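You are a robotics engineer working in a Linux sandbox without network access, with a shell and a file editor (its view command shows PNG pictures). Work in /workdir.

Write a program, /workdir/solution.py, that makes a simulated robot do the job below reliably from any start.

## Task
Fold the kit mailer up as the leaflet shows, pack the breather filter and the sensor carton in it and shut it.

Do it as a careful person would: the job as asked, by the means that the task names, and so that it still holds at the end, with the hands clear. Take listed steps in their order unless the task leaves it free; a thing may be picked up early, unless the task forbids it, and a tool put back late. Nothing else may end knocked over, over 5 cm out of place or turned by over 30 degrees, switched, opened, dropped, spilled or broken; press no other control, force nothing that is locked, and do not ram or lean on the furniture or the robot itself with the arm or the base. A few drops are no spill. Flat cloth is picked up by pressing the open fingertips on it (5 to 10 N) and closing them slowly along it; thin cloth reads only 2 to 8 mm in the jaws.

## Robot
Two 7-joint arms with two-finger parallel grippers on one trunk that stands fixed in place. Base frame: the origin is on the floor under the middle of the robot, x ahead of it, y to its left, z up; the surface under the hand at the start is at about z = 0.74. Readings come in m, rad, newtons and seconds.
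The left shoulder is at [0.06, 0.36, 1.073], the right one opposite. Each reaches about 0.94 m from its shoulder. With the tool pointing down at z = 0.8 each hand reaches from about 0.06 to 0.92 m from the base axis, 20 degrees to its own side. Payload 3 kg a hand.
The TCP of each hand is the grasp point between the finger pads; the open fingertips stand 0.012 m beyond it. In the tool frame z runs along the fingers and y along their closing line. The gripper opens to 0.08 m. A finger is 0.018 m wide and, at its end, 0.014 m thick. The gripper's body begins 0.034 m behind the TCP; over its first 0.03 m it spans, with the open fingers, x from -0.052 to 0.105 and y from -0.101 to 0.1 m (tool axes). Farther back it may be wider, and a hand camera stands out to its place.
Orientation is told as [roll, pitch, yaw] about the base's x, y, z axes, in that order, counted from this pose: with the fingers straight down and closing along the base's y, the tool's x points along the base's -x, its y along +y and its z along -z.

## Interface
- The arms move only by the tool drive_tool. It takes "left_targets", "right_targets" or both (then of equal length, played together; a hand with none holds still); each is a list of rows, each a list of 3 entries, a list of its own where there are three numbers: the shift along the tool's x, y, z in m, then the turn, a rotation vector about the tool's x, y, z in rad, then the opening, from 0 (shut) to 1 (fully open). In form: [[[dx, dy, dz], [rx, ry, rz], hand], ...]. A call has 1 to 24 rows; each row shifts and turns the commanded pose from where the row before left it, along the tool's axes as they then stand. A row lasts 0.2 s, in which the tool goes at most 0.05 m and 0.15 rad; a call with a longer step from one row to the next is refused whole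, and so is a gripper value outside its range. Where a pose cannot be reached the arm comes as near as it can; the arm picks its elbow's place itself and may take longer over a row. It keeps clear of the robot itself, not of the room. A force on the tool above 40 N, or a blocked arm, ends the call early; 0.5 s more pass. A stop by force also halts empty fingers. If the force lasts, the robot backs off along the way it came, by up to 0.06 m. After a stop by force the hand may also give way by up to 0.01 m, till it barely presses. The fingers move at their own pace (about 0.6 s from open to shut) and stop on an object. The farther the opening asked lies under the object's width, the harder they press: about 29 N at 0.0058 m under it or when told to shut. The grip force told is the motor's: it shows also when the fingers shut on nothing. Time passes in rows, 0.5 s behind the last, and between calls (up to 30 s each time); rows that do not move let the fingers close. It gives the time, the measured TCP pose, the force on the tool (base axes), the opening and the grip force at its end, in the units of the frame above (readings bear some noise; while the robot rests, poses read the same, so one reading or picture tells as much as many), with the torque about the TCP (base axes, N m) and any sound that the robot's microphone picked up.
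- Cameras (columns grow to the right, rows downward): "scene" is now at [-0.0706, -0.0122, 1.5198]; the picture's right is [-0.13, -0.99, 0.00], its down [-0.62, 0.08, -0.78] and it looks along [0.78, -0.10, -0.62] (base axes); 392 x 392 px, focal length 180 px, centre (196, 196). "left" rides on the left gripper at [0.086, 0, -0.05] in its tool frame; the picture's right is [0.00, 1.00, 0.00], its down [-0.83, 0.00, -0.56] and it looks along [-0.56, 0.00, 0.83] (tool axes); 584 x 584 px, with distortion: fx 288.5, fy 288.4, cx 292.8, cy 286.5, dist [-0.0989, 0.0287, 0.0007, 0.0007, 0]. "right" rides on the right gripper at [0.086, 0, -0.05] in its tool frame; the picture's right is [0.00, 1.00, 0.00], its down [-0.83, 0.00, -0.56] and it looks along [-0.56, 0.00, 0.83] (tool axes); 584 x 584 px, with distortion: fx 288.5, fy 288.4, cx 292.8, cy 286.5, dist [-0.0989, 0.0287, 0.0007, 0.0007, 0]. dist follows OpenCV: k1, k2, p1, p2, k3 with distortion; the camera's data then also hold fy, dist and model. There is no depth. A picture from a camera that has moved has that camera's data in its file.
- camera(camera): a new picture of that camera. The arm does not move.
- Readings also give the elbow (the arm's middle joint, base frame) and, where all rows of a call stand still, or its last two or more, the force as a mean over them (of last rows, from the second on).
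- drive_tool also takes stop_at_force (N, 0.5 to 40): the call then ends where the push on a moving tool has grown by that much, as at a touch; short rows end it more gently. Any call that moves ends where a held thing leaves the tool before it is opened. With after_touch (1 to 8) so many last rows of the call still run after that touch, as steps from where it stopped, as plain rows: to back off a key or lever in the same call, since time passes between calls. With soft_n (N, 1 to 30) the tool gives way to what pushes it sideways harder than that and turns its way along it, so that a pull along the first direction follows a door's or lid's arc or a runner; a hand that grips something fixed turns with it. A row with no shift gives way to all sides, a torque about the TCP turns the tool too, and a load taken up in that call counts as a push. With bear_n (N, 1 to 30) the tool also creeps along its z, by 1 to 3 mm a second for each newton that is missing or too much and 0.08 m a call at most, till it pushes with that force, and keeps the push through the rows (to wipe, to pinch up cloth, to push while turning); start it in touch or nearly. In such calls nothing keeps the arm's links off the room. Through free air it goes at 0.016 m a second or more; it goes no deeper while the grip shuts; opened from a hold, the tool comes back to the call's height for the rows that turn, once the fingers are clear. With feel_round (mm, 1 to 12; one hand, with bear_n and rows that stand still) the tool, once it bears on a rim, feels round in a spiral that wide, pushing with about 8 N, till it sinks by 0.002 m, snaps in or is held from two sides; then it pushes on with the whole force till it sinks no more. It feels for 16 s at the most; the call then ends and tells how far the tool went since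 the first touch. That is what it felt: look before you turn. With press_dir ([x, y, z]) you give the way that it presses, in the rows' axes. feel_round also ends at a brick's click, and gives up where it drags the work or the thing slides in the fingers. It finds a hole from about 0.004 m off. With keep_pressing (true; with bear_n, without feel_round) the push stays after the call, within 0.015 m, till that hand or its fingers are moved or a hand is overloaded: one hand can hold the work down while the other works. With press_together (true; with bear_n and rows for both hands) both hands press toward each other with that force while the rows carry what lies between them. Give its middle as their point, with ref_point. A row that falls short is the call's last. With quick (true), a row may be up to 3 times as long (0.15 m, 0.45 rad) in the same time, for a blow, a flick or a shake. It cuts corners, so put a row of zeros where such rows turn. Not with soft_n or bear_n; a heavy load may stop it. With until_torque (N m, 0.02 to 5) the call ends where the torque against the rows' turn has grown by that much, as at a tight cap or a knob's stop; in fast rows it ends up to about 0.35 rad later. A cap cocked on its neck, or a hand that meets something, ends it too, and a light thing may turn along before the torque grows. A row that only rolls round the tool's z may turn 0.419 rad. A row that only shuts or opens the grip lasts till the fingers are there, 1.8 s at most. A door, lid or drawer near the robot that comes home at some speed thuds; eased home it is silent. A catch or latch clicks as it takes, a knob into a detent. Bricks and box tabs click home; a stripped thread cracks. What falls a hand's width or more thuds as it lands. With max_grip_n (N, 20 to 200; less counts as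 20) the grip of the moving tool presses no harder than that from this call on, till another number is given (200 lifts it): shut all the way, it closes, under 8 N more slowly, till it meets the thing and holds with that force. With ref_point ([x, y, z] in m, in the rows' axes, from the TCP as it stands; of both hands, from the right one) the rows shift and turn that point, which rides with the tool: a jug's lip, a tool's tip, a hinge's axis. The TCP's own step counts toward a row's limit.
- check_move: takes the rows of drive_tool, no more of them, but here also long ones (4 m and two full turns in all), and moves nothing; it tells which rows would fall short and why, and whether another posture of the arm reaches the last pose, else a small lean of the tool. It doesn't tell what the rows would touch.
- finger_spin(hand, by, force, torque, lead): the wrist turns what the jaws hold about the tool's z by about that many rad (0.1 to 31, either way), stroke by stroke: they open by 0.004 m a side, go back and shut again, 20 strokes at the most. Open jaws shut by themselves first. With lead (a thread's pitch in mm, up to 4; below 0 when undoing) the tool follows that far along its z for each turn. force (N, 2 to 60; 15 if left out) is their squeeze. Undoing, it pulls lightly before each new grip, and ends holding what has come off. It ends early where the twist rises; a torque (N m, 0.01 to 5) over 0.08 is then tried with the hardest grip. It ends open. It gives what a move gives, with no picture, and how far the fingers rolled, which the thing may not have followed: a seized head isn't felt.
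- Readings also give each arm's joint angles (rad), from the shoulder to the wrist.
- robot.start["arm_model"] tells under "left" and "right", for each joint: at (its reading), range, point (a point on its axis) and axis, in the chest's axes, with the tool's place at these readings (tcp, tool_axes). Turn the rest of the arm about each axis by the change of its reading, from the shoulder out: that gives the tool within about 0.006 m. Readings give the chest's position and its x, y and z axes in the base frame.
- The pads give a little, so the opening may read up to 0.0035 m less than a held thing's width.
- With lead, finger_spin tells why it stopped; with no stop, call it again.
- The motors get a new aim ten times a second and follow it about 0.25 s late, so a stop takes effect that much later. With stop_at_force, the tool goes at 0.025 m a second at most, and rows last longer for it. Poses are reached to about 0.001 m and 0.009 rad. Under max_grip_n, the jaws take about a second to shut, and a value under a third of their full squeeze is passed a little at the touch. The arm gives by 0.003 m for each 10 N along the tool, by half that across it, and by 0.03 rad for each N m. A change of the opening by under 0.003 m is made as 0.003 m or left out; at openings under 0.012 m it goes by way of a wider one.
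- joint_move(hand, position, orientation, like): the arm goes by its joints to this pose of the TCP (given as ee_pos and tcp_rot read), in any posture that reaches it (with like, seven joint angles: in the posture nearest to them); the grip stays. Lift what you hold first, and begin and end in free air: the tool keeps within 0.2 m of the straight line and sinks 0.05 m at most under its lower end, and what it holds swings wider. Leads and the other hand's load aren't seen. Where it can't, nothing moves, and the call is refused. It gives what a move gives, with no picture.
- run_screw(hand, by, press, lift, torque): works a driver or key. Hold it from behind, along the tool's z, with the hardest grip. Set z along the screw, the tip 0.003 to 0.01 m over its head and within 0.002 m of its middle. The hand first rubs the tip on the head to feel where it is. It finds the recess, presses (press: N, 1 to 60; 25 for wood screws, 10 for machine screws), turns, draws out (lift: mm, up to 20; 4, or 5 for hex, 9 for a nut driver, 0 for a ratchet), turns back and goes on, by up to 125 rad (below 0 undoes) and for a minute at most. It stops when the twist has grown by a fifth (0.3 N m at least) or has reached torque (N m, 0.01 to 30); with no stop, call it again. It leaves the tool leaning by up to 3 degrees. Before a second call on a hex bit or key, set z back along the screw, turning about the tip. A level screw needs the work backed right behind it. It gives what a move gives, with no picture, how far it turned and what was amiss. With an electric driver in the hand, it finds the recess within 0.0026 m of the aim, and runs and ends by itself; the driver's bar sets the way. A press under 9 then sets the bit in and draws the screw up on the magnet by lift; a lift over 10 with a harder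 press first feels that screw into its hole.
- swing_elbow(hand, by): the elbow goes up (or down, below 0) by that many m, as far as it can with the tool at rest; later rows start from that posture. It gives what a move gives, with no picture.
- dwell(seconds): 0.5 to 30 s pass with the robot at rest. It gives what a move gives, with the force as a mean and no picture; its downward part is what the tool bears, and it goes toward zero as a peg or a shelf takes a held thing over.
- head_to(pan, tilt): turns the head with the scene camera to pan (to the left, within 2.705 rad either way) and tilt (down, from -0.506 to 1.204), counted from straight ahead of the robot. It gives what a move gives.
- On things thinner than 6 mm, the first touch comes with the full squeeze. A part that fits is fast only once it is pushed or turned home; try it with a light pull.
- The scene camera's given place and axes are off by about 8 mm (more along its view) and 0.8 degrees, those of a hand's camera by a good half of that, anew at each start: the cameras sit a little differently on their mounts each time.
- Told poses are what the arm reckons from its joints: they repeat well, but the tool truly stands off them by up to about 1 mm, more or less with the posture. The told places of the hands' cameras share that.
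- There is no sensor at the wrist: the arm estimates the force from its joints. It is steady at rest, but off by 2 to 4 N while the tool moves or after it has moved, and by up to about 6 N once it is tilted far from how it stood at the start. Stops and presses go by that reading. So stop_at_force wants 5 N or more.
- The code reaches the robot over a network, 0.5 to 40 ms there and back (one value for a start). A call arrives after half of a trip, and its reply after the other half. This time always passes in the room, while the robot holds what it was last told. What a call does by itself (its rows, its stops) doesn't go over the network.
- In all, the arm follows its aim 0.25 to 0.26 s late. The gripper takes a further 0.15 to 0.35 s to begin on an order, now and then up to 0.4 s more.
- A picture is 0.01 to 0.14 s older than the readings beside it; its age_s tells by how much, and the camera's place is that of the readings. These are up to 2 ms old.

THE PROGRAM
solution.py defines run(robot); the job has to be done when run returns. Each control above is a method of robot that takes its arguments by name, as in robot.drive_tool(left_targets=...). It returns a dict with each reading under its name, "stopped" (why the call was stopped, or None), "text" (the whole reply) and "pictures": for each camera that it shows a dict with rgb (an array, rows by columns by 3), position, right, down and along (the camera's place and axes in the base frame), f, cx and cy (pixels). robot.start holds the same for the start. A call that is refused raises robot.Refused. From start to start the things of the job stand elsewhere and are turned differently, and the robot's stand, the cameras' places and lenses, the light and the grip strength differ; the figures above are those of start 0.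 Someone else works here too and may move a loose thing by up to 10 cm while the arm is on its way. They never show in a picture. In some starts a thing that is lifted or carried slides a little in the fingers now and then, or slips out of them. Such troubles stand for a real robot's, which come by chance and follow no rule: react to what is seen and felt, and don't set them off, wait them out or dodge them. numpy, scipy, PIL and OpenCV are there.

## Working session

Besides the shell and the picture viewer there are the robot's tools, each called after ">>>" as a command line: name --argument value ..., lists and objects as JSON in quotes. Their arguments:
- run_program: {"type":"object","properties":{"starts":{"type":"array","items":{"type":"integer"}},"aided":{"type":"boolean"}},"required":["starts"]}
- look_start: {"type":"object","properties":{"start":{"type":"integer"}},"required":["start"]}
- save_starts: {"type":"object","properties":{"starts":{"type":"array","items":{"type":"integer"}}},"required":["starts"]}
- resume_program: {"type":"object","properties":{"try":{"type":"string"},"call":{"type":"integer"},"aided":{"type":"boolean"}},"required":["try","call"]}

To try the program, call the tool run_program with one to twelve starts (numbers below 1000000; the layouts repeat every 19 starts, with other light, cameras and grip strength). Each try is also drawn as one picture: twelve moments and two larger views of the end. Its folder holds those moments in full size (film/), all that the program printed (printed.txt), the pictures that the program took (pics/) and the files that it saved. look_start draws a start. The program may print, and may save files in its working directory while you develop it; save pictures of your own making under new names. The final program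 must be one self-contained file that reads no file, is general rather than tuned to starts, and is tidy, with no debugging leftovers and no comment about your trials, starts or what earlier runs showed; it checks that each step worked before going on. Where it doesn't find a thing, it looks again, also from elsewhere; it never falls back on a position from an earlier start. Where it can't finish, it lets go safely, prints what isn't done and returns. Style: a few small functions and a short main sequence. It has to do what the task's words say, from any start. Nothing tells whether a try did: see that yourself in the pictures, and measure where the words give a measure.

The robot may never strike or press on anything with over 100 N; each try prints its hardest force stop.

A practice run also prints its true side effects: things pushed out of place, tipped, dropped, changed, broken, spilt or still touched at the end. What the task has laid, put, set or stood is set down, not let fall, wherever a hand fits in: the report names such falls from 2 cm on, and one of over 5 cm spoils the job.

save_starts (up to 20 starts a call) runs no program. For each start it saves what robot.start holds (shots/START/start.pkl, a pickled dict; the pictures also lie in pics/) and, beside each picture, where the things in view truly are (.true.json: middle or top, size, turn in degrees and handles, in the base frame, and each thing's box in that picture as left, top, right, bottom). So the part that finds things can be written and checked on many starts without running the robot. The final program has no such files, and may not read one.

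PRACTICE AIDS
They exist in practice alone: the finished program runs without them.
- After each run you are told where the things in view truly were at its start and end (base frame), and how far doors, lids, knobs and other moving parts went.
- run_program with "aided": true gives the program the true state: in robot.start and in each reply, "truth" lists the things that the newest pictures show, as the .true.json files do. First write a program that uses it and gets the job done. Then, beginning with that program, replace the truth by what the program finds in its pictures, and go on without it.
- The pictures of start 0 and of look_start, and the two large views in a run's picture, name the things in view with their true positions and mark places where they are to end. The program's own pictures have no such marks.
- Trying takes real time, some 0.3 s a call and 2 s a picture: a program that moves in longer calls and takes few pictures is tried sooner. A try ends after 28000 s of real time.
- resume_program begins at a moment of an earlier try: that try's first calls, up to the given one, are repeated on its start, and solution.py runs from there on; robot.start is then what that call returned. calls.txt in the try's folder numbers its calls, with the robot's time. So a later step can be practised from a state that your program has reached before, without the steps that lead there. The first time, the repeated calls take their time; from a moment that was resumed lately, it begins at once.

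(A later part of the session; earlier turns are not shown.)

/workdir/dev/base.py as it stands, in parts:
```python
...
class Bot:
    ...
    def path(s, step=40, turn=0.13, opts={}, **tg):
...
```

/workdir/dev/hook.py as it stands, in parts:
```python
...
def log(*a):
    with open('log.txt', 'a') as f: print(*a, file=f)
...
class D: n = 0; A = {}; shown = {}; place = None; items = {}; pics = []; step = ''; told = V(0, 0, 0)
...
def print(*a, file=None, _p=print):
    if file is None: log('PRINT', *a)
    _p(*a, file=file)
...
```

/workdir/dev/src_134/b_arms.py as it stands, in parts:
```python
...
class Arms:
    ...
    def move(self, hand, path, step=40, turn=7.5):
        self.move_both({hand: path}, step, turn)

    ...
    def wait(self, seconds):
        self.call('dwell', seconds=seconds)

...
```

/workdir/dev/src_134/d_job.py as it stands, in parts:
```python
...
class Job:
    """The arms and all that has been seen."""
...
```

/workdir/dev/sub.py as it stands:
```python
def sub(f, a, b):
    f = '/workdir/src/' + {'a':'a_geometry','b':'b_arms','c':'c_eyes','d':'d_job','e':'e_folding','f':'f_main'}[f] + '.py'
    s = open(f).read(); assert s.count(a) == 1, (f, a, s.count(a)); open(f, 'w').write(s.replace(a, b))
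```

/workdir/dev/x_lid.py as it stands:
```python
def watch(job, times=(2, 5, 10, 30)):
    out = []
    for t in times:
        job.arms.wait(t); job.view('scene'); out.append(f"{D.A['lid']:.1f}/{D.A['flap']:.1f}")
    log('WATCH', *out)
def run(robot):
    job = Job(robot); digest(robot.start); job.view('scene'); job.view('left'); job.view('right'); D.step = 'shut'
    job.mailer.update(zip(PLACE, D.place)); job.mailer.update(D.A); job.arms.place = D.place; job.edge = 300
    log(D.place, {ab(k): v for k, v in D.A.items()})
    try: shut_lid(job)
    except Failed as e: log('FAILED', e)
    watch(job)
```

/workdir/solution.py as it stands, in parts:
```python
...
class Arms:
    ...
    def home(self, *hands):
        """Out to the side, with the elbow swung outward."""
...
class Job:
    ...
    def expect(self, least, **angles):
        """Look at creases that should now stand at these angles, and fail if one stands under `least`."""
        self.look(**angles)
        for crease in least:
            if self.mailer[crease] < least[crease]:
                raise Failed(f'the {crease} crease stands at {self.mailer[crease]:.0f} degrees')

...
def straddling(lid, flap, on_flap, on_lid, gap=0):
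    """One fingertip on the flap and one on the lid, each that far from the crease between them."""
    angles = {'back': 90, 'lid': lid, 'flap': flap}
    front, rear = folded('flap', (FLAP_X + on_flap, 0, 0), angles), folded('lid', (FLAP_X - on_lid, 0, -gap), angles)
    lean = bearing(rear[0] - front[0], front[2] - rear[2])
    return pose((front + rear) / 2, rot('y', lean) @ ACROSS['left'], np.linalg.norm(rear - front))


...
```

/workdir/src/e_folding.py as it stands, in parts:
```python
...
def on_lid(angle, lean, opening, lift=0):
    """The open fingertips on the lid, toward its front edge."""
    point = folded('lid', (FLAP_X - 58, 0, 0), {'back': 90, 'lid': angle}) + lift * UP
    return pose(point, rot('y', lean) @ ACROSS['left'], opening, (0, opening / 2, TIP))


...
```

```bash
cd /workdir; ./lg 1 260 | head -40
```

```text
runs/135_start1003
[522.2  14.    0. ] {'flap': 40.1, 'rw': 90.4, 'lw': 89.9, 'lid': -1.9, 'rt': 89.5, 'lt': 89.6, 'ro': 89.6, 'rbe': 89.6, 'ri': 89.9, 'lo': 89.6, 'lbe': 89.6, 'li': 89.7, 'rfe': 89.6, 'back': 90.2, 'front': 89.8}
  4 tuck_flap_in:1079 flap=40 rw=90 lw=90 rt=90 lt=90 ro=90 rbe=90 ri=90 lo=90 lbe=90 li=90 rfe=90 back=90 front=90 @[522.2  14.    0. ] l[ 76.  -0. 248.] F[ 2.  0. -0.]
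  5 tuck_flap_in:1080 flap=88 l[ 53.  -0. 197.] F[-1.  1.  4.]
  6 tuck_flap_in:1082 flap=138 @[526.2  13.8   0. ] l[ 55.  -0. 159.] F[ 1. -1.  5.]
  8 tuck_flap_in:1084 flap=132 lid=37 @[519.2  14.    0. ] l[ -8.   0. 129.] F[ 1. -2.  4.]
  9 tuck_flap_in:1086 flap=134 lid=65 @[522.4  14.    0.2] l[-30.  -0.  86.] F[ 2. -0.  6.] w38/4
  10 tuck_flap_in:1088 flap=102 lid=72 @[527.8  14.2   0. ] l[-37.  -0.  98.] F[ 1. -2.  1.]
  11 shut_lid:1102 flap=91 lid=88 L88.4 l[-30.  -0.  67.] F[-0. -2.  3.]
  12 shut_lid:1103 flap=89 lid=91 L91.0 l[-29.  -0.  63.] F[-2. -1.  9.]
  13 shut_lid:1104 flap=92 lid=87 L87.2 l[-30.   0.  81.] F[ 0. -0.  1.]
  14 shut_lid:1105 L87.2 l[-30.  -0. 183.] F[ 1. -0.  0.]
  15 shut_lid:1106 L87.2 l[ -1. 289. 201.] F[ 1. -1.  0.] r[   0. -289.  199.] F[1. 1. 2.]
  16 views_from:487 L87.2 l[ 29. 290. 171.] F[3. 0. 0.] r[  30. -289.  169.] F[ 0. -1.  3.]
  19 LOOK [529.4   9.2   0.4] err [-0.2 -4.8  0.2] lid=86(87) n=203 4s
WATCH 87.2/92.3 87.2/92.3 87.2/92.3 87.2/92.3
```

```bash
cd /workdir; cat >> dev/x_lid.py <<'E'
def press_again(job, t):
    arms = job.arms
    arms.move('left', [on_lid(90, 0, 48, 100), on_lid(90, 0, 48, 15)])
    arms.move('left', on_lid(90, 0, 48, -7), 2)
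    arms.wait(t)
    arms.move('left', on_lid(90, 0, 48, 15), 3)
    log('HELD', t); watch(job, (2,))
_run1 = run
def run(robot):
    global Job
    jobs = []; J = Job.__init__
    def init(self, r): J(self, r); jobs.append(self)
    Job.__init__ = init
    _run1(robot)
    if D.A['lid'] < 90.5:
        for t in (5, 15, 30): press_again(jobs[0], t)
E
sed -i 's/times=(2, 5, 10, 30)/times=(2, 30)/' dev/x_lid.py; ./mk2 retry v=shut extra=dev/x_lid.py
```

```text
(no output)
```

>>> resume_program --try "134_start1003" --call 342 --aided true

```text
start 1003: the program ran to its end; ended at 806 s after 23 calls; force stops 0; side effects: none; picture: runs/136_start1003/film.png
truly, at the start (base frame, m): kit mailer middle [0.517, -0.018, 0.741], turned -78.0 degrees; breather filter middle [0.718, 0.256, 0.76], turned -127.0 degrees; kit mailer inside top [0.521, -0.017, 0.743], turned -78.0 degrees; sensor carton middle [0.71, -0.196, 0.754], turned 59.0 degrees; kit mailer right inner wall middle [0.562, -0.222, 0.741], turned to 0.0 degrees (shut 90.0, open 0.0); kit mailer right wall top middle [0.555, -0.189, 0.741], turned to 0.0 degrees (shut 90.0, open 0.0); kit mailer right outer wall middle [0.547, -0.155, 0.741], turned to 0.0 degrees (shut 90.0, open 0.0); kit mailer right front ear middle [0.452, -0.171, 0.741], turned to -0.0 degrees (shut 90.0, open 0.0); kit mailer left inner wall middle [0.472, 0.186, 0.741], turned to 0.0 degrees (shut 90.0, open 0.0); kit mailer left wall top middle [0.48, 0.153, 0.741], turned to 0.0 degrees (shut 90.0, open 0.0); kit mailer right back ear middle [0.641, -0.129, 0.741], turned to 0.0 degrees (shut 90.0, open 0.0); kit mailer left outer wall middle [0.487, 0.119, 0.741], turned to 0.0 degrees (shut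 90.0, open 0.0); kit mailer left back ear middle [0.583, 0.134, 0.741], turned to 0.0 degrees (shut 90.0, open 0.0); kit mailer front wall middle [0.422, -0.039, 0.741], turned to 0.0 degrees (shut 90.0, open 0.0); kit mailer left front ear middle [0.394, 0.093, 0.741], turned to -0.0 degrees (shut 90.0, open 0.0); kit mailer left lid wing middle [0.683, 0.142, 0.741], turned to 0.0 degrees (shut 90.0, open 0.0)
truly, at the end (base frame, m): kit mailer middle [0.534, 0.014, 0.741], turned -90.0 degrees; kit mailer right wall top middle [0.534, -0.091, 0.805], turned to 89.4 degrees (shut 90.0, open 0.0); kit mailer left wall top middle [0.533, 0.119, 0.805], turned to 89.6 degrees (shut 90.0, open 0.0); kit mailer right outer wall middle [0.534, -0.095, 0.773], turned to 89.6 degrees (shut 90.0, open 0.0); kit mailer left outer wall middle [0.533, 0.122, 0.773], turned to 89.6 degrees (shut 90.0, open 0.0); kit mailer right inner wall middle [0.534, -0.088, 0.774], turned to 89.9 degrees (shut 90.0, open 0.0); kit mailer right lid wing middle [0.534, -0.083, 0.779], turned to 90.4 degrees (shut 90.0, open 0.0); kit mailer left inner wall middle [0.533, 0.115, 0.774], turned to 89.7 degrees (shut 90.0, open 0.0); kit mailer left lid wing middle [0.533, 0.111, 0.779], turned to 89.8 degrees (shut 90.0, open 0.0); kit mailer lid middle [0.534, 0.014, 0.802], turned to 90.9 degrees (shut 90.0, open 0.0); kit mailer back wall middle [0.6, 0.014, 0.773], turned to 91.1 degrees (shut 90.0, open 0.0); kit mailer front wall middle [0.467, 0.013, 0.773], turned to 89.2 degrees (shut 90.0, open 0.0)
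truly, parts that move: kit mailer right inner wall turns from 90 (shut) to 0 (open) degrees: 0 at the start, 0 to 89.9 on the way, 89.9 at the end; kit mailer right wall top turns from 90 (shut) to 0 (open) degrees: 0 at the start, 0 to 89.5 on the way, 89.4 at the end; kit mailer right outer wall turns from 90 (shut) to 0 (open) degrees: 0 at the start, 0 to 89.6 on the way, 89.6 at the end; kit mailer right front ear turns from 90 (shut) to 0 (open) degrees: -0 at the start, -0 to -0 on the way, -0 at the end; kit mailer left inner wall turns from 90 (shut) to 0 (open) degrees: 0 at the start, 0 to 89.7 on the way, 89.7 at the end; kit mailer left wall top turns from 90 (shut) to 0 (open) degrees: 0 at the start, 0 to 89.6 on the way, 89.6 at the end; kit mailer right back ear turns from 90 (shut) to 0 (open) degrees: 0 at the start, 0 to 0 on the way, 0 at the end; kit mailer left outer wall turns from 90 (shut) to 0 (open) degrees: 0 at the start, 0 to 89.6 on the way, 89.6 at the end
```

```bash
cd /workdir; ./lg 1 120 | tail -22; python3 - <<'E'
import sys; sys.path.insert(0,'dev')
from sub import sub
sub('e', "(120, 43, 33, 1), (130, 42, 42), (140, 42, 42))", "(120, 43, 33, 1), (133, 42, 42))")
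sub('e', "    arms.wait(4)\n", "")
E
./mk2 retry v=shut extra=dev/x_lid.py
```

```text
runs/136_start1003
[522.2  14.    0. ] {'flap': 40.1, 'rw': 90.4, 'lw': 89.9, 'lid': -1.9, 'rt': 89.5, 'lt': 89.6, 'ro': 89.6, 'ri': 89.9, 
  4 tuck_flap_in:1079 flap=40 rw=90 lw=90 rt=90 lt=90 ro=90 ri=90 lo=90 li=90 back=90 front=90 @[522.2  14.    0. ] l[ 7
  5 tuck_flap_in:1080 flap=87 l[ 53.   0. 197.] F[-0.  0.  3.]
  6 tuck_flap_in:1082 flap=136 lid=6 @[532.6  13.8  -0.8] l[ 55.   0. 159.] F[ 0. -1.  6.]
  8 tuck_flap_in:1084 flap=130 lid=38 @[522.4  14.    0.2] l[ -8.   1. 129.] F[ 1. -2.  2.]
  9 tuck_flap_in:1086 lid=66 @[527.2  13.4   0.1] l[-29.   0.  86.] F[ 3. -0.  5.] w38/3
  10 tuck_flap_in:1088 flap=102 lid=73 @[531.2  14.4   0.5] l[-37.   1.  98.] F[ 1. -1.  2.]
  11 shut_lid:1102 flap=91 lid=89 L88.6 l[-30.  -0.  67.] F[ 1. -2.  3.]
  12 shut_lid:1103 L90.9 @[533.6  13.6   0.3] l[-29.   0.  64.] F[-1.  0.  9.]
  13 shut_lid:1104 L90.9 l[-30.   0.  81.] F[ 0. -0.  1.]
  14 shut_lid:1105 L90.9 l[-29.   0. 181.] F[ 0.  0. -0.]
  15 shut_lid:1106 L90.9 l[ -1. 290. 201.] F[ 2. -0.  1.] r[  -0. -289.  198.] F[1. 1. 2.]
  16 views_from:487 L90.9 l[ 28. 290. 170.] F[ 1. -1.  0.] r[  30. -289.  168.] F[1. 1. 4.]
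  19 LOOK [532.1   8.6   0.4] err [-1.5 -5.   0.1] lid=86(91) n=154 4s
FAILED the lid crease stands at 86 degrees
WATCH 90.9/88.7 90.9/88.7
```

>>> resume_program --try "134_start1003" --call 342 --aided true

```text
start 1003: the program ran to its end; ended at 881 s after 40 calls; force stops 0; side effects: none; picture: runs/137_start1003/film.png
truly, at the start (base frame, m): kit mailer middle [0.517, -0.018, 0.741], turned -78.0 degrees; breather filter middle [0.718, 0.256, 0.76], turned -127.0 degrees; kit mailer inside top [0.521, -0.017, 0.743], turned -78.0 degrees; sensor carton middle [0.71, -0.196, 0.754], turned 59.0 degrees; kit mailer right inner wall middle [0.562, -0.222, 0.741], turned to 0.0 degrees (shut 90.0, open 0.0); kit mailer right wall top middle [0.555, -0.189, 0.741], turned to 0.0 degrees (shut 90.0, open 0.0); kit mailer right outer wall middle [0.547, -0.155, 0.741], turned to 0.0 degrees (shut 90.0, open 0.0); kit mailer right front ear middle [0.452, -0.171, 0.741], turned to -0.0 degrees (shut 90.0, open 0.0); kit mailer left inner wall middle [0.472, 0.186, 0.741], turned to 0.0 degrees (shut 90.0, open 0.0); kit mailer left wall top middle [0.48, 0.153, 0.741], turned to 0.0 degrees (shut 90.0, open 0.0); kit mailer right back ear middle [0.641, -0.129, 0.741], turned to 0.0 degrees (shut 90.0, open 0.0); kit mailer left outer wall middle [0.487, 0.119, 0.741], turned to 0.0 degrees (shut 90.0, open 0.0); kit mailer left back ear middle [0.583, 0.134, 0.741], turned to 0.0 degrees (shut 90.0, open 0.0); kit mailer front wall middle [0.422, -0.039, 0.741], turned to 0.0 degrees (shut 90.0, open 0.0); kit mailer left front ear middle [0.394, 0.093, 0.741], turned to -0.0 degrees (shut 90.0, open 0.0); kit mailer left lid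 wing middle [0.683, 0.142, 0.741], turned to 0.0 degrees (shut 90.0, open 0.0)
truly, at the end (base frame, m): kit mailer middle [0.529, 0.014, 0.741], turned -89.0 degrees; kit mailer lid middle [0.53, 0.014, 0.802], turned to 91.2 degrees (shut 90.0, open 0.0); kit mailer front wall middle [0.462, 0.013, 0.773], turned to 89.6 degrees (shut 90.0, open 0.0); kit mailer right wall top middle [0.53, -0.091, 0.805], turned to 89.4 degrees (shut 90.0, open 0.0); kit mailer right lid wing middle [0.53, -0.083, 0.779], turned to 90.3 degrees (shut 90.0, open 0.0); kit mailer back wall middle [0.595, 0.014, 0.773], turned to 90.8 degrees (shut 90.0, open 0.0); kit mailer right inner wall middle [0.53, -0.088, 0.774], turned to 89.9 degrees (shut 90.0, open 0.0); kit mailer left wall top middle [0.528, 0.119, 0.805], turned to 89.6 degrees (shut 90.0, open 0.0); kit mailer left lid wing middle [0.528, 0.111, 0.779], turned to 89.8 degrees (shut 90.0, open 0.0); kit mailer right outer wall middle [0.53, -0.095, 0.773], turned to 89.6 degrees (shut 90.0, open 0.0); kit mailer left inner wall middle [0.528, 0.115, 0.774], turned to 89.7 degrees (shut 90.0, open 0.0); kit mailer left outer wall middle [0.528, 0.122, 0.773], turned to 89.6 degrees (shut 90.0, open 0.0)
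truly, parts that move: kit mailer right inner wall turns from 90 (shut) to 0 (open) degrees: 0 at the start, 0 to 89.9 on the way, 89.9 at the end; kit mailer right wall top turns from 90 (shut) to 0 (open) degrees: 0 at the start, 0 to 89.5 on the way, 89.4 at the end; kit mailer right outer wall turns from 90 (shut) to 0 (open) degrees: 0 at the start, 0 to 89.6 on the way, 89.6 at the end; kit mailer right front ear turns from 90 (shut) to 0 (open) degrees: -0 at the start, -0 to -0 on the way, -0 at the end; kit mailer left inner wall turns from 90 (shut) to 0 (open) degrees: 0 at the start, 0 to 89.7 on the way, 89.7 at the end; kit mailer left wall top turns from 90 (shut) to 0 (open) degrees: 0 at the start, 0 to 89.6 on the way, 89.6 at the end; kit mailer right back ear turns from 90 (shut) to 0 (open) degrees: 0 at the start, 0 to 0 on the way, 0 at the end; kit mailer left outer wall turns from 90 (shut) to 0 (open) degrees: 0 at the start, 0 to 89.6 on the way, 89.6 at the end
```

```bash
cd /workdir; ./lg 1 120 | tail -32
```

```text
runs/137_start1003
[522.2  14.    0. ] {'flap': 40.1, 'rw': 90.4, 'lw': 89.9, 'lid': -1.9, 'rt': 89.5, 'lt': 89.6, 'ro': 89.6, 'ri': 89.9, 
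  4 tuck_flap_in:1079 flap=40 rw=90 lw=90 rt=90 lt=90 ro=90 ri=90 lo=90 li=90 back=90 front=90 @[522.2  14.    0. ] l[ 7
  5 tuck_flap_in:1080 flap=89 l[ 54.  -0. 197.] F[-0. -1.  4.]
  6 tuck_flap_in:1082 flap=134 l[ 54.  -0. 161.] F[-0. -0.  5.]
  7 tuck_flap_in:1083 lid=37 @[519.6  14.6   0.3] l[ -7.  -0. 129.] F[ 1. -1.  4.]
  8 tuck_flap_in:1085 lid=65 @[524.4  14.6   0.3] l[-29.  -0.  86.] F[ 1. -1.  3.] w40/4
  9 tuck_flap_in:1087 flap=102 lid=72 l[-36.  -0.  97.] F[-0.  0.  4.]
  10 shut_lid:1101 flap=91 lid=88 L88.4 @[528.2  14.    0.6] l[-30.  -0.  67.] F[ 2. -0.  2.]
  11 shut_lid:1102 flap=89 lid=91 L91.0 l[-28.  -0.  64.] F[-1.  1. 10.]
  12 shut_lid:1103 L89.4 l[-30.  -0.  81.] F[ 0. -1. -0.]
  13 shut_lid:1104 L89.4 l[-29.  -0. 181.] F[ 1. -1.  0.]
  14 shut_lid:1105 L89.4 l[ -1. 290. 201.] F[ 1. -3.  0.] r[  -0. -289.  199.] F[-2. -0.  0.]
  15 views_from:487 L89.4 l[ 29. 290. 171.] F[ 0. -0.  2.] r[  30. -290.  169.] F[ 1. -0.  2.]
  18 LOOK [527.5   8.7   0.8] err [-1.3 -5.3  0.2] lid=85(89) n=169 4s
FAILED the lid crease stands at 85 degrees
WATCH 89.4/90.2 89.4/90.2
  23 press_again:1311 L89.4 l[-29.  -1.  82.] F[1. 1. 1.]
  24 press_again:1312 L91.1 l[-29.  -1.  64.] F[-1.  2. 12.]
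  26 press_again:1314 L91.1 l[-29.  -1.  82.] F[ 1.  0. -1.]
HELD 5
WATCH 91.1/90.2
  29 press_again:1311 L91.1 l[-29.   0.  82.] F[ 1. -1. -1.]
  30 press_again:1312 L91.1 l[-29.  -0.  64.] F[-2.  3. 10.]
  32 press_again:1314 L91.2 l[-29.  -1.  82.] F[-1. -1. -1.]
HELD 15
WATCH 91.2/90.2
  35 press_again:1311 L91.2 l[-29.  -0.  83.] F[2. 1. 0.]
  36 press_again:1312 L91.2 l[-29.  -0.  64.] F[-1.  2. 11.]
  38 press_again:1314 L91.2 l[-29.  -1.  83.] F[ 1. -0.  1.]
HELD 30
WATCH 91.2/90.2
```

```bash
cd /workdir; python3 - <<'E'
import sys; sys.path.insert(0,'dev')
from sub import sub
sub('e', "(120, 43, 33, 1), (133, 42, 42))", "(120, 43, 33, 1), (130, 42, 42), (135, 42, 42))")
sub('e', "    arms.move('left', on_lid(90, 0, 48, -6), 1)\n", "    arms.move('left', on_lid(90, 0, 48, -7), 1)\n    arms.wait(20)\n")
sub('e', '"""Tuck the flap in and press the lid home."""', '"""Tuck the flap in, press the lid home and hold it there till its crease has settled."""')
sub('e', "job.expect({'lid': 86}, lid=90, low=True)", "job.expect({'lid': 88}, lid=90, low=True)")
E
./mk2 retry v=shut extra=dev/x_lid.py
python3 - <<'E'
s=open('/workdir/solution.py').read()
s=s.replace("(135, 42, 42))\n    arms.move('left', [straddling(lid, *stop) for stop in folding], 4, 4.5)\n","(142, 42, 42))\n    arms.move('left', [straddling(lid, *stop) for stop in folding], 4, 4.5)\n    arms.wait(4)\n")
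assert '(142, 42' in s
open('/workdir/solution.py','w').write(s)
E
ls runs/002_start0/pics | head -30; grep -n -i "leaflet" runs/00[2-4]_start0/solution.py | head
```

```text
000_left.json
000_left.png
000_right.json
000_right.png
000_scene.json
000_scene.png
002_left.json
002_left.png
004_left.json
004_left.png
007_left.json
007_left.png
009_left.json
009_left.png
011_left.json
011_left.png
014_left.json
014_left.png
015_right.json
015_right.png
016_scene.json
016_scene.png
```

>>> resume_program --try "134_start1003" --call 342 --aided true

```text
start 1003: the program ran to its end; ended at 908 s after 42 calls; force stops 0; side effects: none; picture: runs/138_start1003/film.png
truly, at the start (base frame, m): kit mailer middle [0.517, -0.018, 0.741], turned -78.0 degrees; breather filter middle [0.718, 0.256, 0.76], turned -127.0 degrees; kit mailer inside top [0.521, -0.017, 0.743], turned -78.0 degrees; sensor carton middle [0.71, -0.196, 0.754], turned 59.0 degrees; kit mailer right inner wall middle [0.562, -0.222, 0.741], turned to 0.0 degrees (shut 90.0, open 0.0); kit mailer right wall top middle [0.555, -0.189, 0.741], turned to 0.0 degrees (shut 90.0, open 0.0); kit mailer right outer wall middle [0.547, -0.155, 0.741], turned to 0.0 degrees (shut 90.0, open 0.0); kit mailer right front ear middle [0.452, -0.171, 0.741], turned to -0.0 degrees (shut 90.0, open 0.0); kit mailer left inner wall middle [0.472, 0.186, 0.741], turned to 0.0 degrees (shut 90.0, open 0.0); kit mailer left wall top middle [0.48, 0.153, 0.741], turned to 0.0 degrees (shut 90.0, open 0.0); kit mailer right back ear middle [0.641, -0.129, 0.741], turned to 0.0 degrees (shut 90.0, open 0.0); kit mailer left outer wall middle [0.487, 0.119, 0.741], turned to 0.0 degrees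 (shut 90.0, open 0.0); kit mailer left back ear middle [0.583, 0.134, 0.741], turned to 0.0 degrees (shut 90.0, open 0.0); kit mailer front wall middle [0.422, -0.039, 0.741], turned to 0.0 degrees (shut 90.0, open 0.0); kit mailer left front ear middle [0.394, 0.093, 0.741], turned to -0.0 degrees (shut 90.0, open 0.0); kit mailer left lid wing middle [0.683, 0.142, 0.741], turned to 0.0 degrees (shut 90.0, open 0.0)
truly, at the end (base frame, m): kit mailer middle [0.529, 0.014, 0.741], turned -90.0 degrees; kit mailer lid middle [0.53, 0.014, 0.802], turned to 91.2 degrees (shut 90.0, open 0.0); kit mailer front wall middle [0.462, 0.014, 0.773], turned to 89.5 degrees (shut 90.0, open 0.0); kit mailer right wall top middle [0.529, -0.091, 0.805], turned to 89.4 degrees (shut 90.0, open 0.0); kit mailer right lid wing middle [0.529, -0.083, 0.779], turned to 90.3 degrees (shut 90.0, open 0.0); kit mailer back wall middle [0.595, 0.014, 0.773], turned to 90.9 degrees (shut 90.0, open 0.0); kit mailer left wall top middle [0.529, 0.119, 0.805], turned to 89.6 degrees (shut 90.0, open 0.0); kit mailer left lid wing middle [0.529, 0.111, 0.779], turned to 89.8 degrees (shut 90.0, open 0.0); kit mailer right outer wall middle [0.529, -0.094, 0.773], turned to 89.6 degrees (shut 90.0, open 0.0); kit mailer left inner wall middle [0.529, 0.116, 0.774], turned to 89.7 degrees (shut 90.0, open 0.0); kit mailer left outer wall middle [0.529, 0.123, 0.773], turned to 89.6 degrees (shut 90.0, open 0.0)
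truly, parts that move: kit mailer right inner wall turns from 90 (shut) to 0 (open) degrees: 0 at the start, 0 to 89.9 on the way, 89.9 at the end; kit mailer right wall top turns from 90 (shut) to 0 (open) degrees: 0 at the start, 0 to 89.5 on the way, 89.4 at the end; kit mailer right outer wall turns from 90 (shut) to 0 (open) degrees: 0 at the start, 0 to 89.6 on the way, 89.6 at the end; kit mailer right front ear turns from 90 (shut) to 0 (open) degrees: -0 at the start, -0 to -0 on the way, -0 at the end; kit mailer left inner wall turns from 90 (shut) to 0 (open) degrees: 0 at the start, 0 to 89.7 on the way, 89.7 at the end; kit mailer left wall top turns from 90 (shut) to 0 (open) degrees: 0 at the start, 0 to 89.6 on the way, 89.6 at the end; kit mailer right back ear turns from 90 (shut) to 0 (open) degrees: 0 at the start, 0 to 0 on the way, 0 at the end; kit mailer left outer wall turns from 90 (shut) to 0 (open) degrees: 0 at the start, 0 to 89.6 on the way, 89.6 at the end
```

```bash
cd /workdir; ./lg 1 110 | tail -30
```

```text
  4 tuck_flap_in:1079 flap=40 rw=90 lw=90 rt=90 lt=90 ro=90 ri=90 lo=90 li=90 back=90 front=90 @[522.2  14.   
  5 tuck_flap_in:1080 flap=87 l[ 53.   0. 198.] F[-1.  0.  3.]
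  6 tuck_flap_in:1082 flap=143 l[ 55.  -0. 158.] F[ 1. -2.  4.]
  8 tuck_flap_in:1084 flap=134 lid=36 @[516.4  14.6   0.3] l[ -9.   0. 129.] F[ 2. -2.  3.]
  9 tuck_flap_in:1086 flap=137 lid=64 @[518.8  14.4   0.1] l[-30.  -0.  86.] F[ 3. -1.  5.]
  10 tuck_flap_in:1088 flap=102 lid=72 @[526.8  15.    0. ] l[-37.   0.  98.] F[ 0. -0.  4.]
  11 shut_lid:1102 flap=91 lid=88 L88.5 l[-30.  -0.  67.] F[ 1. -2.  4.]
  12 shut_lid:1103 L90.9 l[-30.  -0.  63.] F[-2.  1. 12.]
  14 shut_lid:1105 L89.4 l[-30.  -0.  82.] F[ 1. -1. -1.]
  15 shut_lid:1106 L89.4 l[-30.  -0. 182.] F[ 1. -1. -2.]
  16 shut_lid:1107 L89.4 l[ -1. 289. 201.] F[ 0. -1.  1.] r[   0. -289.  199.] F[ 1. -2.  0.]
  17 views_from:487 L89.4 l[ 28. 289. 171.] F[2. 0. 0.] r[  30. -289.  169.] F[-0. -0.  2.]
  20 LOOK [527.6   9.4   0.1] err [-1.2 -4.8  0.1] lid=87(89) n=170 4s
FAILED the lid crease stands at 87 degrees
WATCH 89.4/90.2 89.4/90.2
  25 press_again:1313 L89.4 l[-30.  -1.  82.] F[ 1. -1. -0.]
  26 press_again:1314 lid=91 L91.1 l[-29.  -1.  64.] F[-2.  2. 12.]
  28 press_again:1316 L91.1 l[-29.  -1.  82.] F[3. 1. 1.]
HELD 5
WATCH 91.1/90.2
  31 press_again:1313 L91.1 l[-29.  -1.  82.] F[1. 1. 1.]
  32 press_again:1314 L91.1 l[-29.  -1.  64.] F[-0.  3. 10.]
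  34 press_again:1316 L91.2 @[529.2  14.2   0. ] l[-29.  -1.  83.] F[ 2.  2. -4.]
HELD 15
WATCH 91.2/90.2
  37 press_again:1313 L91.2 l[-30.  -1.  83.] F[ 1. -0.  0.]
  38 press_again:1314 L91.2 l[-29.  -1.  64.] F[-0.  3.  8.]
  40 press_again:1316 L91.2 l[-29.  -1.  83.] F[ 1. -1. -1.]
HELD 30
WATCH 91.2/90.2
```

```bash
cd /workdir; python3 - <<'E'
import sys; sys.path.insert(0,'dev')
from sub import sub
sub('e', """    arms.move('left', on_lid(90, 0, 48, -7), 1)
    arms.wait(20)
    arms.move('left', on_lid(90, 0, 48, 15), 3)
""", """    for seconds in (12, 4):
        arms.move('left', on_lid(90, 0, 48, -7), 1)
        arms.wait(seconds)
        arms.move('left', on_lid(90, 0, 48, 15), 2)
        arms.wait(3)
""")
sub('e', '"""Tuck the flap in, press the lid home and hold it there till its crease has settled."""', '"""Tuck the flap in and press the lid home, twice, as its crease springs back."""')
E
./mk2 retry v=shut extra=dev/x_lid.py
python3 - <<'E'
s=open('/workdir/solution.py').read()
s=s.replace("(135, 42, 42))\n    arms.move('left', [straddling(lid, *stop) for stop in folding], 4, 4.5)\n","(142, 42, 42))\n    arms.move('left', [straddling(lid, *stop) for stop in folding], 4, 4.5)\n    arms.wait(4)\n")
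assert '(142, 42' in s
open('/workdir/solution.py','w').write(s)
from PIL import Image
ims=[Image.open(f'/workdir/runs/002_start0/pics/{n}_left.png').convert('RGB').resize((400,400)) for n in ('002','004','007','009','011','014')]
m=Image.new('RGB',(1200,800))
for i,im in enumerate(ims): m.paste(im,(i%3*400,i//3*400))
m.save('/workdir/pics/m2.png')
E
```

```text
(no output)
```

>>> resume_program --try "134_start1003" --call 342 --aided true

```text
start 1003: the program ran to its end; ended at 920 s after 47 calls; force stops 0; side effects: none; picture: runs/139_start1003/film.png
truly, at the start (base frame, m): kit mailer middle [0.517, -0.018, 0.741], turned -78.0 degrees; breather filter middle [0.718, 0.256, 0.76], turned -127.0 degrees; kit mailer inside top [0.521, -0.017, 0.743], turned -78.0 degrees; sensor carton middle [0.71, -0.196, 0.754], turned 59.0 degrees; kit mailer right inner wall middle [0.562, -0.222, 0.741], turned to 0.0 degrees (shut 90.0, open 0.0); kit mailer right wall top middle [0.555, -0.189, 0.741], turned to 0.0 degrees (shut 90.0, open 0.0); kit mailer right outer wall middle [0.547, -0.155, 0.741], turned to 0.0 degrees (shut 90.0, open 0.0); kit mailer right front ear middle [0.452, -0.171, 0.741], turned to -0.0 degrees (shut 90.0, open 0.0); kit mailer left inner wall middle [0.472, 0.186, 0.741], turned to 0.0 degrees (shut 90.0, open 0.0); kit mailer left wall top middle [0.48, 0.153, 0.741], turned to 0.0 degrees (shut 90.0, open 0.0); kit mailer right back ear middle [0.641, -0.129, 0.741], turned to 0.0 degrees (shut 90.0, open 0.0); kit mailer left outer wall middle [0.487, 0.119, 0.741], turned to 0.0 degrees (shut 90.0, open 0.0); kit mailer left back ear middle [0.583, 0.134, 0.741], turned to 0.0 degrees (shut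 90.0, open 0.0); kit mailer front wall middle [0.422, -0.039, 0.741], turned to 0.0 degrees (shut 90.0, open 0.0); kit mailer left front ear middle [0.394, 0.093, 0.741], turned to -0.0 degrees (shut 90.0, open 0.0); kit mailer left lid wing middle [0.683, 0.142, 0.741], turned to 0.0 degrees (shut 90.0, open 0.0)
truly, at the end (base frame, m): kit mailer middle [0.528, 0.014, 0.741], turned -91.0 degrees; kit mailer lid middle [0.529, 0.014, 0.804], turned to 89.9 degrees (shut 90.0, open 0.0); kit mailer front wall middle [0.461, 0.014, 0.773], turned to 89.6 degrees (shut 90.0, open 0.0); kit mailer right wall top middle [0.527, -0.091, 0.805], turned to 89.4 degrees (shut 90.0, open 0.0); kit mailer right lid wing middle [0.527, -0.083, 0.78], turned to 90.3 degrees (shut 90.0, open 0.0); kit mailer back wall middle [0.594, 0.013, 0.773], turned to 90.6 degrees (shut 90.0, open 0.0); kit mailer left wall top middle [0.529, 0.119, 0.805], turned to 89.6 degrees (shut 90.0, open 0.0); kit mailer left lid wing middle [0.529, 0.111, 0.78], turned to 89.8 degrees (shut 90.0, open 0.0); kit mailer right outer wall middle [0.527, -0.095, 0.773], turned to 89.6 degrees (shut 90.0, open 0.0); kit mailer left inner wall middle [0.529, 0.115, 0.774], turned to 89.7 degrees (shut 90.0, open 0.0); kit mailer left outer wall middle [0.529, 0.122, 0.773], turned to 89.6 degrees (shut 90.0, open 0.0)
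truly, parts that move: kit mailer right inner wall turns from 90 (shut) to 0 (open) degrees: 0 at the start, 0 to 89.9 on the way, 89.9 at the end; kit mailer right wall top turns from 90 (shut) to 0 (open) degrees: 0 at the start, 0 to 89.5 on the way, 89.4 at the end; kit mailer right outer wall turns from 90 (shut) to 0 (open) degrees: 0 at the start, 0 to 89.6 on the way, 89.6 at the end; kit mailer right front ear turns from 90 (shut) to 0 (open) degrees: -0 at the start, -0 to -0 on the way, -0 at the end; kit mailer left inner wall turns from 90 (shut) to 0 (open) degrees: 0 at the start, 0 to 89.7 on the way, 89.7 at the end; kit mailer left wall top turns from 90 (shut) to 0 (open) degrees: 0 at the start, 0 to 89.6 on the way, 89.6 at the end; kit mailer right back ear turns from 90 (shut) to 0 (open) degrees: 0 at the start, 0 to 0 on the way, 0 at the end; kit mailer left outer wall turns from 90 (shut) to 0 (open) degrees: 0 at the start, 0 to 89.6 on the way, 89.6 at the end
```

```bash
cd /workdir; ./lg 1 110 | tail -30
```

```text
  6 tuck_flap_in:1082 flap=139 lid=8 @[534.6  13.6  -1.3] l[ 55.  -0. 160.] F[ 2. -2.  6.]
  8 tuck_flap_in:1084 flap=131 lid=37 @[519.6  13.4   0.3] l[ -9.   0. 129.] F[ 1. -1.  3.]
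  9 tuck_flap_in:1086 flap=134 lid=65 @[522.6  13.4   0.3] l[-30.  -0.  87.] F[2. 1. 6.]
  10 tuck_flap_in:1088 flap=102 lid=72 @[526.8  13.2   0. ] l[-37.   0.  98.] F[2. 0. 3.]
  11 shut_lid:1102 flap=91 lid=88 L88.3 l[-30.  -0.  67.] F[ 1. -3.  3.]
  12 shut_lid:1104 flap=88 lid=91 L91.1 l[-30.   0.  64.] F[-2. -1. 12.]
  14 shut_lid:1106 L89.4 l[-30.   0.  82.] F[ 2. -1. -1.]
  16 shut_lid:1104 L91.4 l[-30.  -0.  64.] F[-1.  3. 12.]
  18 shut_lid:1106 L89.2 l[-30.   0.  81.] F[ 1. -2.  1.]
  20 shut_lid:1108 L89.2 l[-29.   1. 182.] F[ 1. -0.  1.]
  21 shut_lid:1109 L89.2 l[ -1. 288. 202.] F[3. 0. 0.] r[   0. -290.  200.] F[-0. -1.  2.]
  22 views_from:487 L89.2 l[ 28. 290. 171.] F[ 1. -0.  1.] r[  30. -289.  169.] F[-1.  0.  2.]
  25 LOOK [527.    9.1  -0.5] err [-0.8 -4.9  0.1] lid=87(89) n=176 4s
FAILED the lid crease stands at 87 degrees
WATCH 89.2/90.4 89.2/90.4
  30 press_again:1315 L89.2 l[-29.  -1.  82.] F[1. 1. 1.]
  31 press_again:1316 L91.4 l[-29.  -0.  64.] F[-1.  2. 10.]
  33 press_again:1318 L89.5 l[-29.  -1.  83.] F[ 2. -0. -1.]
HELD 5
WATCH 89.5/90.4
  36 press_again:1315 L89.5 l[-29.  -1.  83.] F[ 2. -1.  0.]
  37 press_again:1316 L91.4 l[-29.  -1.  64.] F[0. 0. 8.]
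  39 press_again:1318 L89.4 l[-29.   0.  83.] F[ 1. -1.  1.]
HELD 15
WATCH 89.4/90.4
  42 press_again:1315 L89.4 l[-29.  -0.  83.] F[ 2.  0. -0.]
  43 press_again:1316 L91.4 l[-29.  -0.  64.] F[0. 1. 8.]
  45 press_again:1318 L89.9 l[-29.  -0.  83.] F[ 1. -0. -0.]
HELD 30
WATCH 89.9/90.4
```

View /workdir/pics/m2.png

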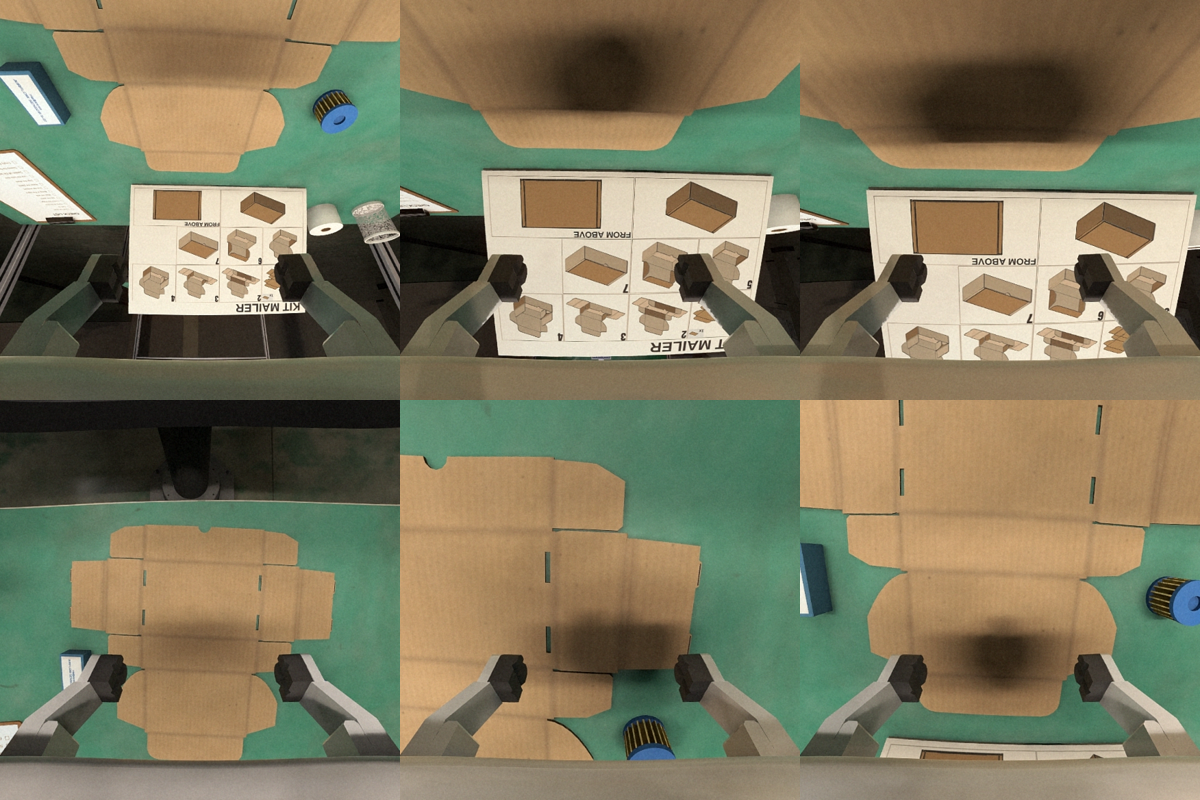

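```bash
cd /workdir; for D in runs/12[2379]*; do echo "$D $(grep -h 'heard\|== [89]\|== 10' $D/log.txt | sed -E 's/^ *([0-9]+) ! ([a-z_]+):([0-9]+)/\1 \2:\3/; s/== ([0-9]+).*call ([0-9]+).*/[\1@\2]/; s/heard: //' | tr '\n' ' ' | cut -c1-260)"; done; python3 - <<'E'
L=[l.split() for l in open('/workdir/runs/134_start1010/calls.txt') if l[0].isdigit()]
print(' '.join(f'{l[0]}:{float(l[1]):.0f}{l[3][0:2]}' for l in L[205:330]))
E
ls runs/134_start1010/pics | wc -l; ls runs/134_start1010/film
```

```text
runs/122_start11 [8@193] 221 seat_tabs:973 click, click [9@229] 259 seat_tabs:973 click, click [10@267] 
runs/122_start12 [8@193] 219 seat_tabs:973 click, click [9@227] 253 seat_tabs:973 click, click [10@261] 
runs/122_start5 [8@262] 293 seat_tabs:973 click, click [9@301] 331 seat_tabs:973 click, click [10@339] 
runs/122_start9 [8@243] 274 seat_tabs:973 click, click [9@282] 312 seat_tabs:973 click, click [10@320] 
runs/123_start14 [8@193] 219 seat_tabs:978 click, click 
runs/123_start15 [8@193] 
runs/123_start16 [8@193] 224 seat_tabs:978 click, click [9@232] 260 seat_tabs:978 click, click [10@268] 
runs/123_start17 [8@194] 220 seat_tabs:978 click, click [9@228] 254 seat_tabs:978 click, click [10@262] 
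runs/123_start3 [8@193] 219 seat_tabs:978 click, click [9@227] 253 seat_tabs:978 click, click [10@261] 
runs/123_start7 [8@193] 221 seat_tabs:978 click, click [9@229] 256 seat_tabs:978 click, click [10@264] 
runs/127_start14 [8@193] 220 seat_tabs:984 click, click [9@227] 254 seat_tabs:984 click, click [10@261] 
runs/127_start19 [8@193] 220 seat_tabs:984 click, click [9@227] 255 seat_tabs:984 click, click [10@262] 
runs/127_start21 [8@213] 240 seat_tabs:984 click, click [9@247] 274 seat_tabs:984 click, click [10@281] 
runs/127_start25 [8@193] 223 seat_tabs:984 click, click [9@230] 258 seat_tabs:984 click, click [10@265] 
runs/127_start27 [8@193] 220 seat_tabs:984 click, click [9@227] 254 seat_tabs:984 click, click [10@261] 
runs/127_start7 [8@193] 221 seat_tabs:984 click, click [9@228] 258 seat_tabs:984 click, click [10@265] 
runs/129_start1 [8@193] 220 seat_tabs:990 click, click [9@228] 255 seat_tabs:990 click, click [10@263] 
runs/129_start19 [8@193] 220 seat_tabs:990 click, click [9@228] 256 seat_tabs:990 click, click [10@264] 
runs/129_start27 [8@193] 220 seat_tabs:990 click, click [9@228] 255 seat_tabs:990 click, click [10@263] 
runs/129_start29 [8@195] 224 seat_tabs:990 click, click [9@232] 259 seat_tabs:990 click, click [10@267] 
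runs/129_start32 [8@193] 221 seat_tabs:990 click, click [9@229] 256 seat_tabs:990 click, click [10@264] 
runs/129_start37 [8@210] 237 seat_tabs:990 click, click [9@245] 272 seat_tabs:990 click, click [10@280] 
206:427ca 207:427ca 208:432dr 209:434dr 210:436dr 211:438dr 212:442dr 213:444dr 214:446dr 215:448dr 216:450dr 217:452dr 218:456dr 219:458dr 220:462dr 221:465dr 222:468dr 223:472dr 224:475dr 225:478dr 226:482dr 227:485dr 228:488dr 229:492dr 230:495dr 231:497dr 232:499dr 233:501dr 234:503dr 235:506dr 236:510jo 237:513jo 238:516dr 239:516ca 240:516ca 241:516ca 242:531dr 243:532dr 244:533dr 245:534dr 246:535dr 247:535ca 248:536ca 249:541dr 250:544dr 251:545dr 252:546dr 253:549dr 254:550dw 255:551dr 256:553dr 257:554dr 258:556dr 259:559dr 260:559ca 261:559ca 262:564dr 263:566dr 264:569dr 265:571dr 266:575dr 267:577dr 268:578dr 269:581dr 270:582dr 271:584dr 272:588dr 273:591dr 274:596dr 275:598dr 276:602dr 277:603dr 278:605dr 279:607dr 280:610dr 281:610ca 282:610ca 283:615dr 284:616dr 285:617dr 286:619dr 287:620dr 288:622dr 289:623dr 290:625dr 291:627dr 292:628jo 293:630dr 294:630ca 295:631ca 296:637dr 297:638dr 298:640dr 299:642dr 300:644dr 301:649dr 302:650dr 303:652dr 304:654dr 305:657dr 306:658dr 307:662dr 308:665dr 309:669dr 310:674dr 311:675dr 312:679dr 313:681dr 314:684dr 315:685dr 316:688dr 317:688ca 318:688ca 319:692dr 320:693dr 321:694dr 322:695dr 323:698dr 324:700jo 325:701dr 326:702jo 327:703jo 328:705dr 329:705ca 330:705ca
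136
00_0s.png
01_44s.png
02_88s.png
03_143s.png
04_207s.png
05_302s.png
06_422s.png
07_501s.png
08_591s.png
09_688s.png
10_803s.png
11_914s.png
```

```bash
cd /workdir; ls runs/134_start1010/pics | grep png | tr '\n' ' '; echo; for D in runs/12[79]*; do echo $D $(grep -h 'seat_tabs' $D/log.txt | grep -v heard | grep -oE ' [lr]\[[^]]*\] F\[[^]]*\] w[0-9]+/[0-9]+' | grep -oE 'w[0-9]+/[0-9]+' | tr '\n' ' '); done; sed -n '/== 8/,/== 9/p' runs/129_start19/log.txt | cut -c1-170 | tail -16
```

```text
000_left.png 000_right.png 000_scene.png 007_scene.png 009_left.png 010_right.png 013_left.png 014_right.png 016_right.png 019_right.png 030_left.png 033_left.png 045_left.png 046_right.png 047_scene.png 072_right.png 073_scene.png 092_left.png 093_right.png 094_scene.png 115_left.png 116_right.png 117_scene.png 163_left.png 164_right.png 165_scene.png 175_left.png 176_scene.png 195_left.png 196_scene.png 209_right.png 210_scene.png 229_right.png 230_scene.png 244_right.png 245_scene.png 280_left.png 281_right.png 282_scene.png 288_right.png 289_scene.png 301_right.png 302_scene.png 323_right.png 324_scene.png 336_left.png 337_scene.png 360_left.png 361_scene.png 372_left.png 373_right.png 374_scene.png 376_right.png 378_right.png 387_left.png 388_right.png 389_scene.png 391_left.png 393_left.png 402_left.png 403_right.png 404_scene.png 440_left.png 441_right.png 442_scene.png 458_left.png 459_right.png 460_scene.png 
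runs/127_start14 w9/42 w9/21 w10/26 w10/17
runs/127_start19 w9/44 w10/22 w10/34 w10/22
runs/127_start21 w9/33 w9/34 w9/21
runs/127_start25 w12/20 w10/33 w9/20 w10/21 w10/19
runs/127_start27 w10/34 w10/21 w10/34 w10/20
runs/127_start7 w11/26 w10/23 w9/16 w17/19 w11/28 w10/23 w10/16
runs/129_start1 w10/34 w9/19 w9/31 w10/19
runs/129_start19 w9/44 w9/22 w9/44 w9/22
runs/129_start27 w10/33 w10/20 w10/21 w10/18
runs/129_start29 w12/20 w11/16 w10/13 w9/22 w11/22 w3/22 w10/20 w3/22
runs/129_start32 w16/17 w11/24 w10/16 w10/30 w10/16
runs/129_start37 w10/24 w10/18 w10/32 w10/19
  209 roll_side:969 back=83 front=83 l[-68.  62.  57.] F[-0.  1.  0.] w3/44 r[ -35. -269.    1.] F[-0. -0. -0.]
  210 roll_side:970 @[520.   16.4   0.5] t8 r[ -35. -253.    1.] F[-1. -2.  0.]
  211 roll_side:971 ri=3 rt=3 ro=5 front=91 l[-69.  62.  39.] F[-2.  4. 13.] w3/44 r[ -36. -252.    5.] F[-1. -4. -0.]
  212 roll_side:972 ri=6 rt=7 ro=74 r[ -36. -141.  115.] F[-1. -1.  1.]
  213 roll_side:973 ri=10 rt=12 ro=90 rbe=90 r[ -36. -105.  108.] F[ 1. -3. -2.]
  214 roll_side:974 ri=6 rt=17 r[ -36. -143.  108.] F[-0. -0.  0.]
  215 roll_side:975 ri=22 rt=64 r[ -36. -113.   71.] F[ 0. -1.  2.]
  216 roll_side:976 rt=95 back=86 r[-36. -95.  50.] F[-1.  0.  3.]
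  217 roll_side:977 ri=38 rt=99 r[-36. -93.  30.] F[-1.  1.  2.]
  218 roll_side:978 ri=81 rt=85 @[521.6  13.    0.2] r[ -36. -102.   27.] F[-0.  5.  3.] w19/19
  219 seat_tabs:988 ri=102 rt=78 r[ -36. -105.   27.] F[-0.  5. -6.] w9/44
  220 ! seat_tabs:990 heard: click, click
  221 seat_tabs:990 ri=99 rt=82 r[ -35. -106.   22.] F[2. 1. 6.] w9/22
  222 seat_tabs:991 ri=90 rt=89 r[ -35. -105.   20.] F[-5. -3. 23.]
  228 LOOK [523.   15.    0.3] err [ 1.4  1.4 -0. ] lid=-1(1) n=261 2s
== 9 lock the left side wall call 228 t=489
```

```bash
cd /workdir; python3 - <<'E'
from PIL import Image
P='/workdir/runs/134_start1010/pics/'
m=Image.new('RGB',(1500,1000))
for i,n in enumerate(('244_right','280_left','281_right','323_right','372_left','373_right')):
    im=Image.open(P+n+'.png').convert('RGB').crop((150,0,450,300)).resize((500,500),Image.LANCZOS); m.paste(im,(i%3*500,i//3*500))
m.save('/workdir/pics/m3.png')
E
python3 - <<'E'
L=[l.split() for l in open('/workdir/runs/134_start1010/calls.txt') if l[0].isdigit()]
print(' '.join(f'{l[0]}:{float(l[1]):.1f}{l[3][0:2]}' for l in L[188:240]))
L=[l.split() for l in open('/workdir/runs/129_start19/calls.txt') if l[0].isdigit()]
print(' '.join(f'{l[0]}:{float(l[1]):.1f}{l[3][0:2]}' for l in L[190:230]))
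E
```

```text
189:395.1dr 190:396.5dr 191:399.6dr 192:399.6ca 193:399.6ca 194:405.5dr 195:408.2dr 196:409.3dr 197:410.6dr 198:413.6dr 199:416.1dr 200:417.6dw 201:418.5dr 202:420.2dr 203:421.7dr 204:423.4dr 205:426.6dr 206:426.6ca 207:426.6ca 208:432.1dr 209:434.2dr 210:436.3dr 211:438.4dr 212:442.5dr 213:444.4dr 214:445.9dr 215:448.4dr 216:450.3dr 217:451.6dr 218:455.6dr 219:458.4dr 220:461.7dr 221:465.0dr 222:468.3dr 223:471.6dr 224:474.9dr 225:478.2dr 226:481.6dr 227:484.9dr 228:488.2dr 229:491.5dr 230:494.8dr 231:496.7dr 232:499.3dr 233:500.8dr 234:503.3dr 235:506.0dr 236:509.7jo 237:512.9jo 238:515.7dr 239:515.7ca 240:515.8ca
191:410.1dr 192:410.1ca 193:410.2ca 194:416.6dr 195:419.3dr 196:420.9dr 197:422.2dr 198:425.1dr 199:427.7dr 200:429.2dw 201:430.1dr 202:431.6dr 203:433.2dr 204:434.7dr 205:437.9dr 206:437.9ca 207:437.9ca 208:444.0dr 209:446.1dr 210:448.2dr 211:450.3dr 212:454.4dr 213:456.2dr 214:457.7dr 215:460.2dr 216:462.2dr 217:463.5dr 218:467.9dr 219:470.7dr 220:476.0dr 221:477.1dr 222:481.2dr 223:482.7dr 224:484.7dr 225:486.2dr 226:489.4dr 227:489.4ca 228:489.4ca 229:494.5dr 230:495.9dr
```

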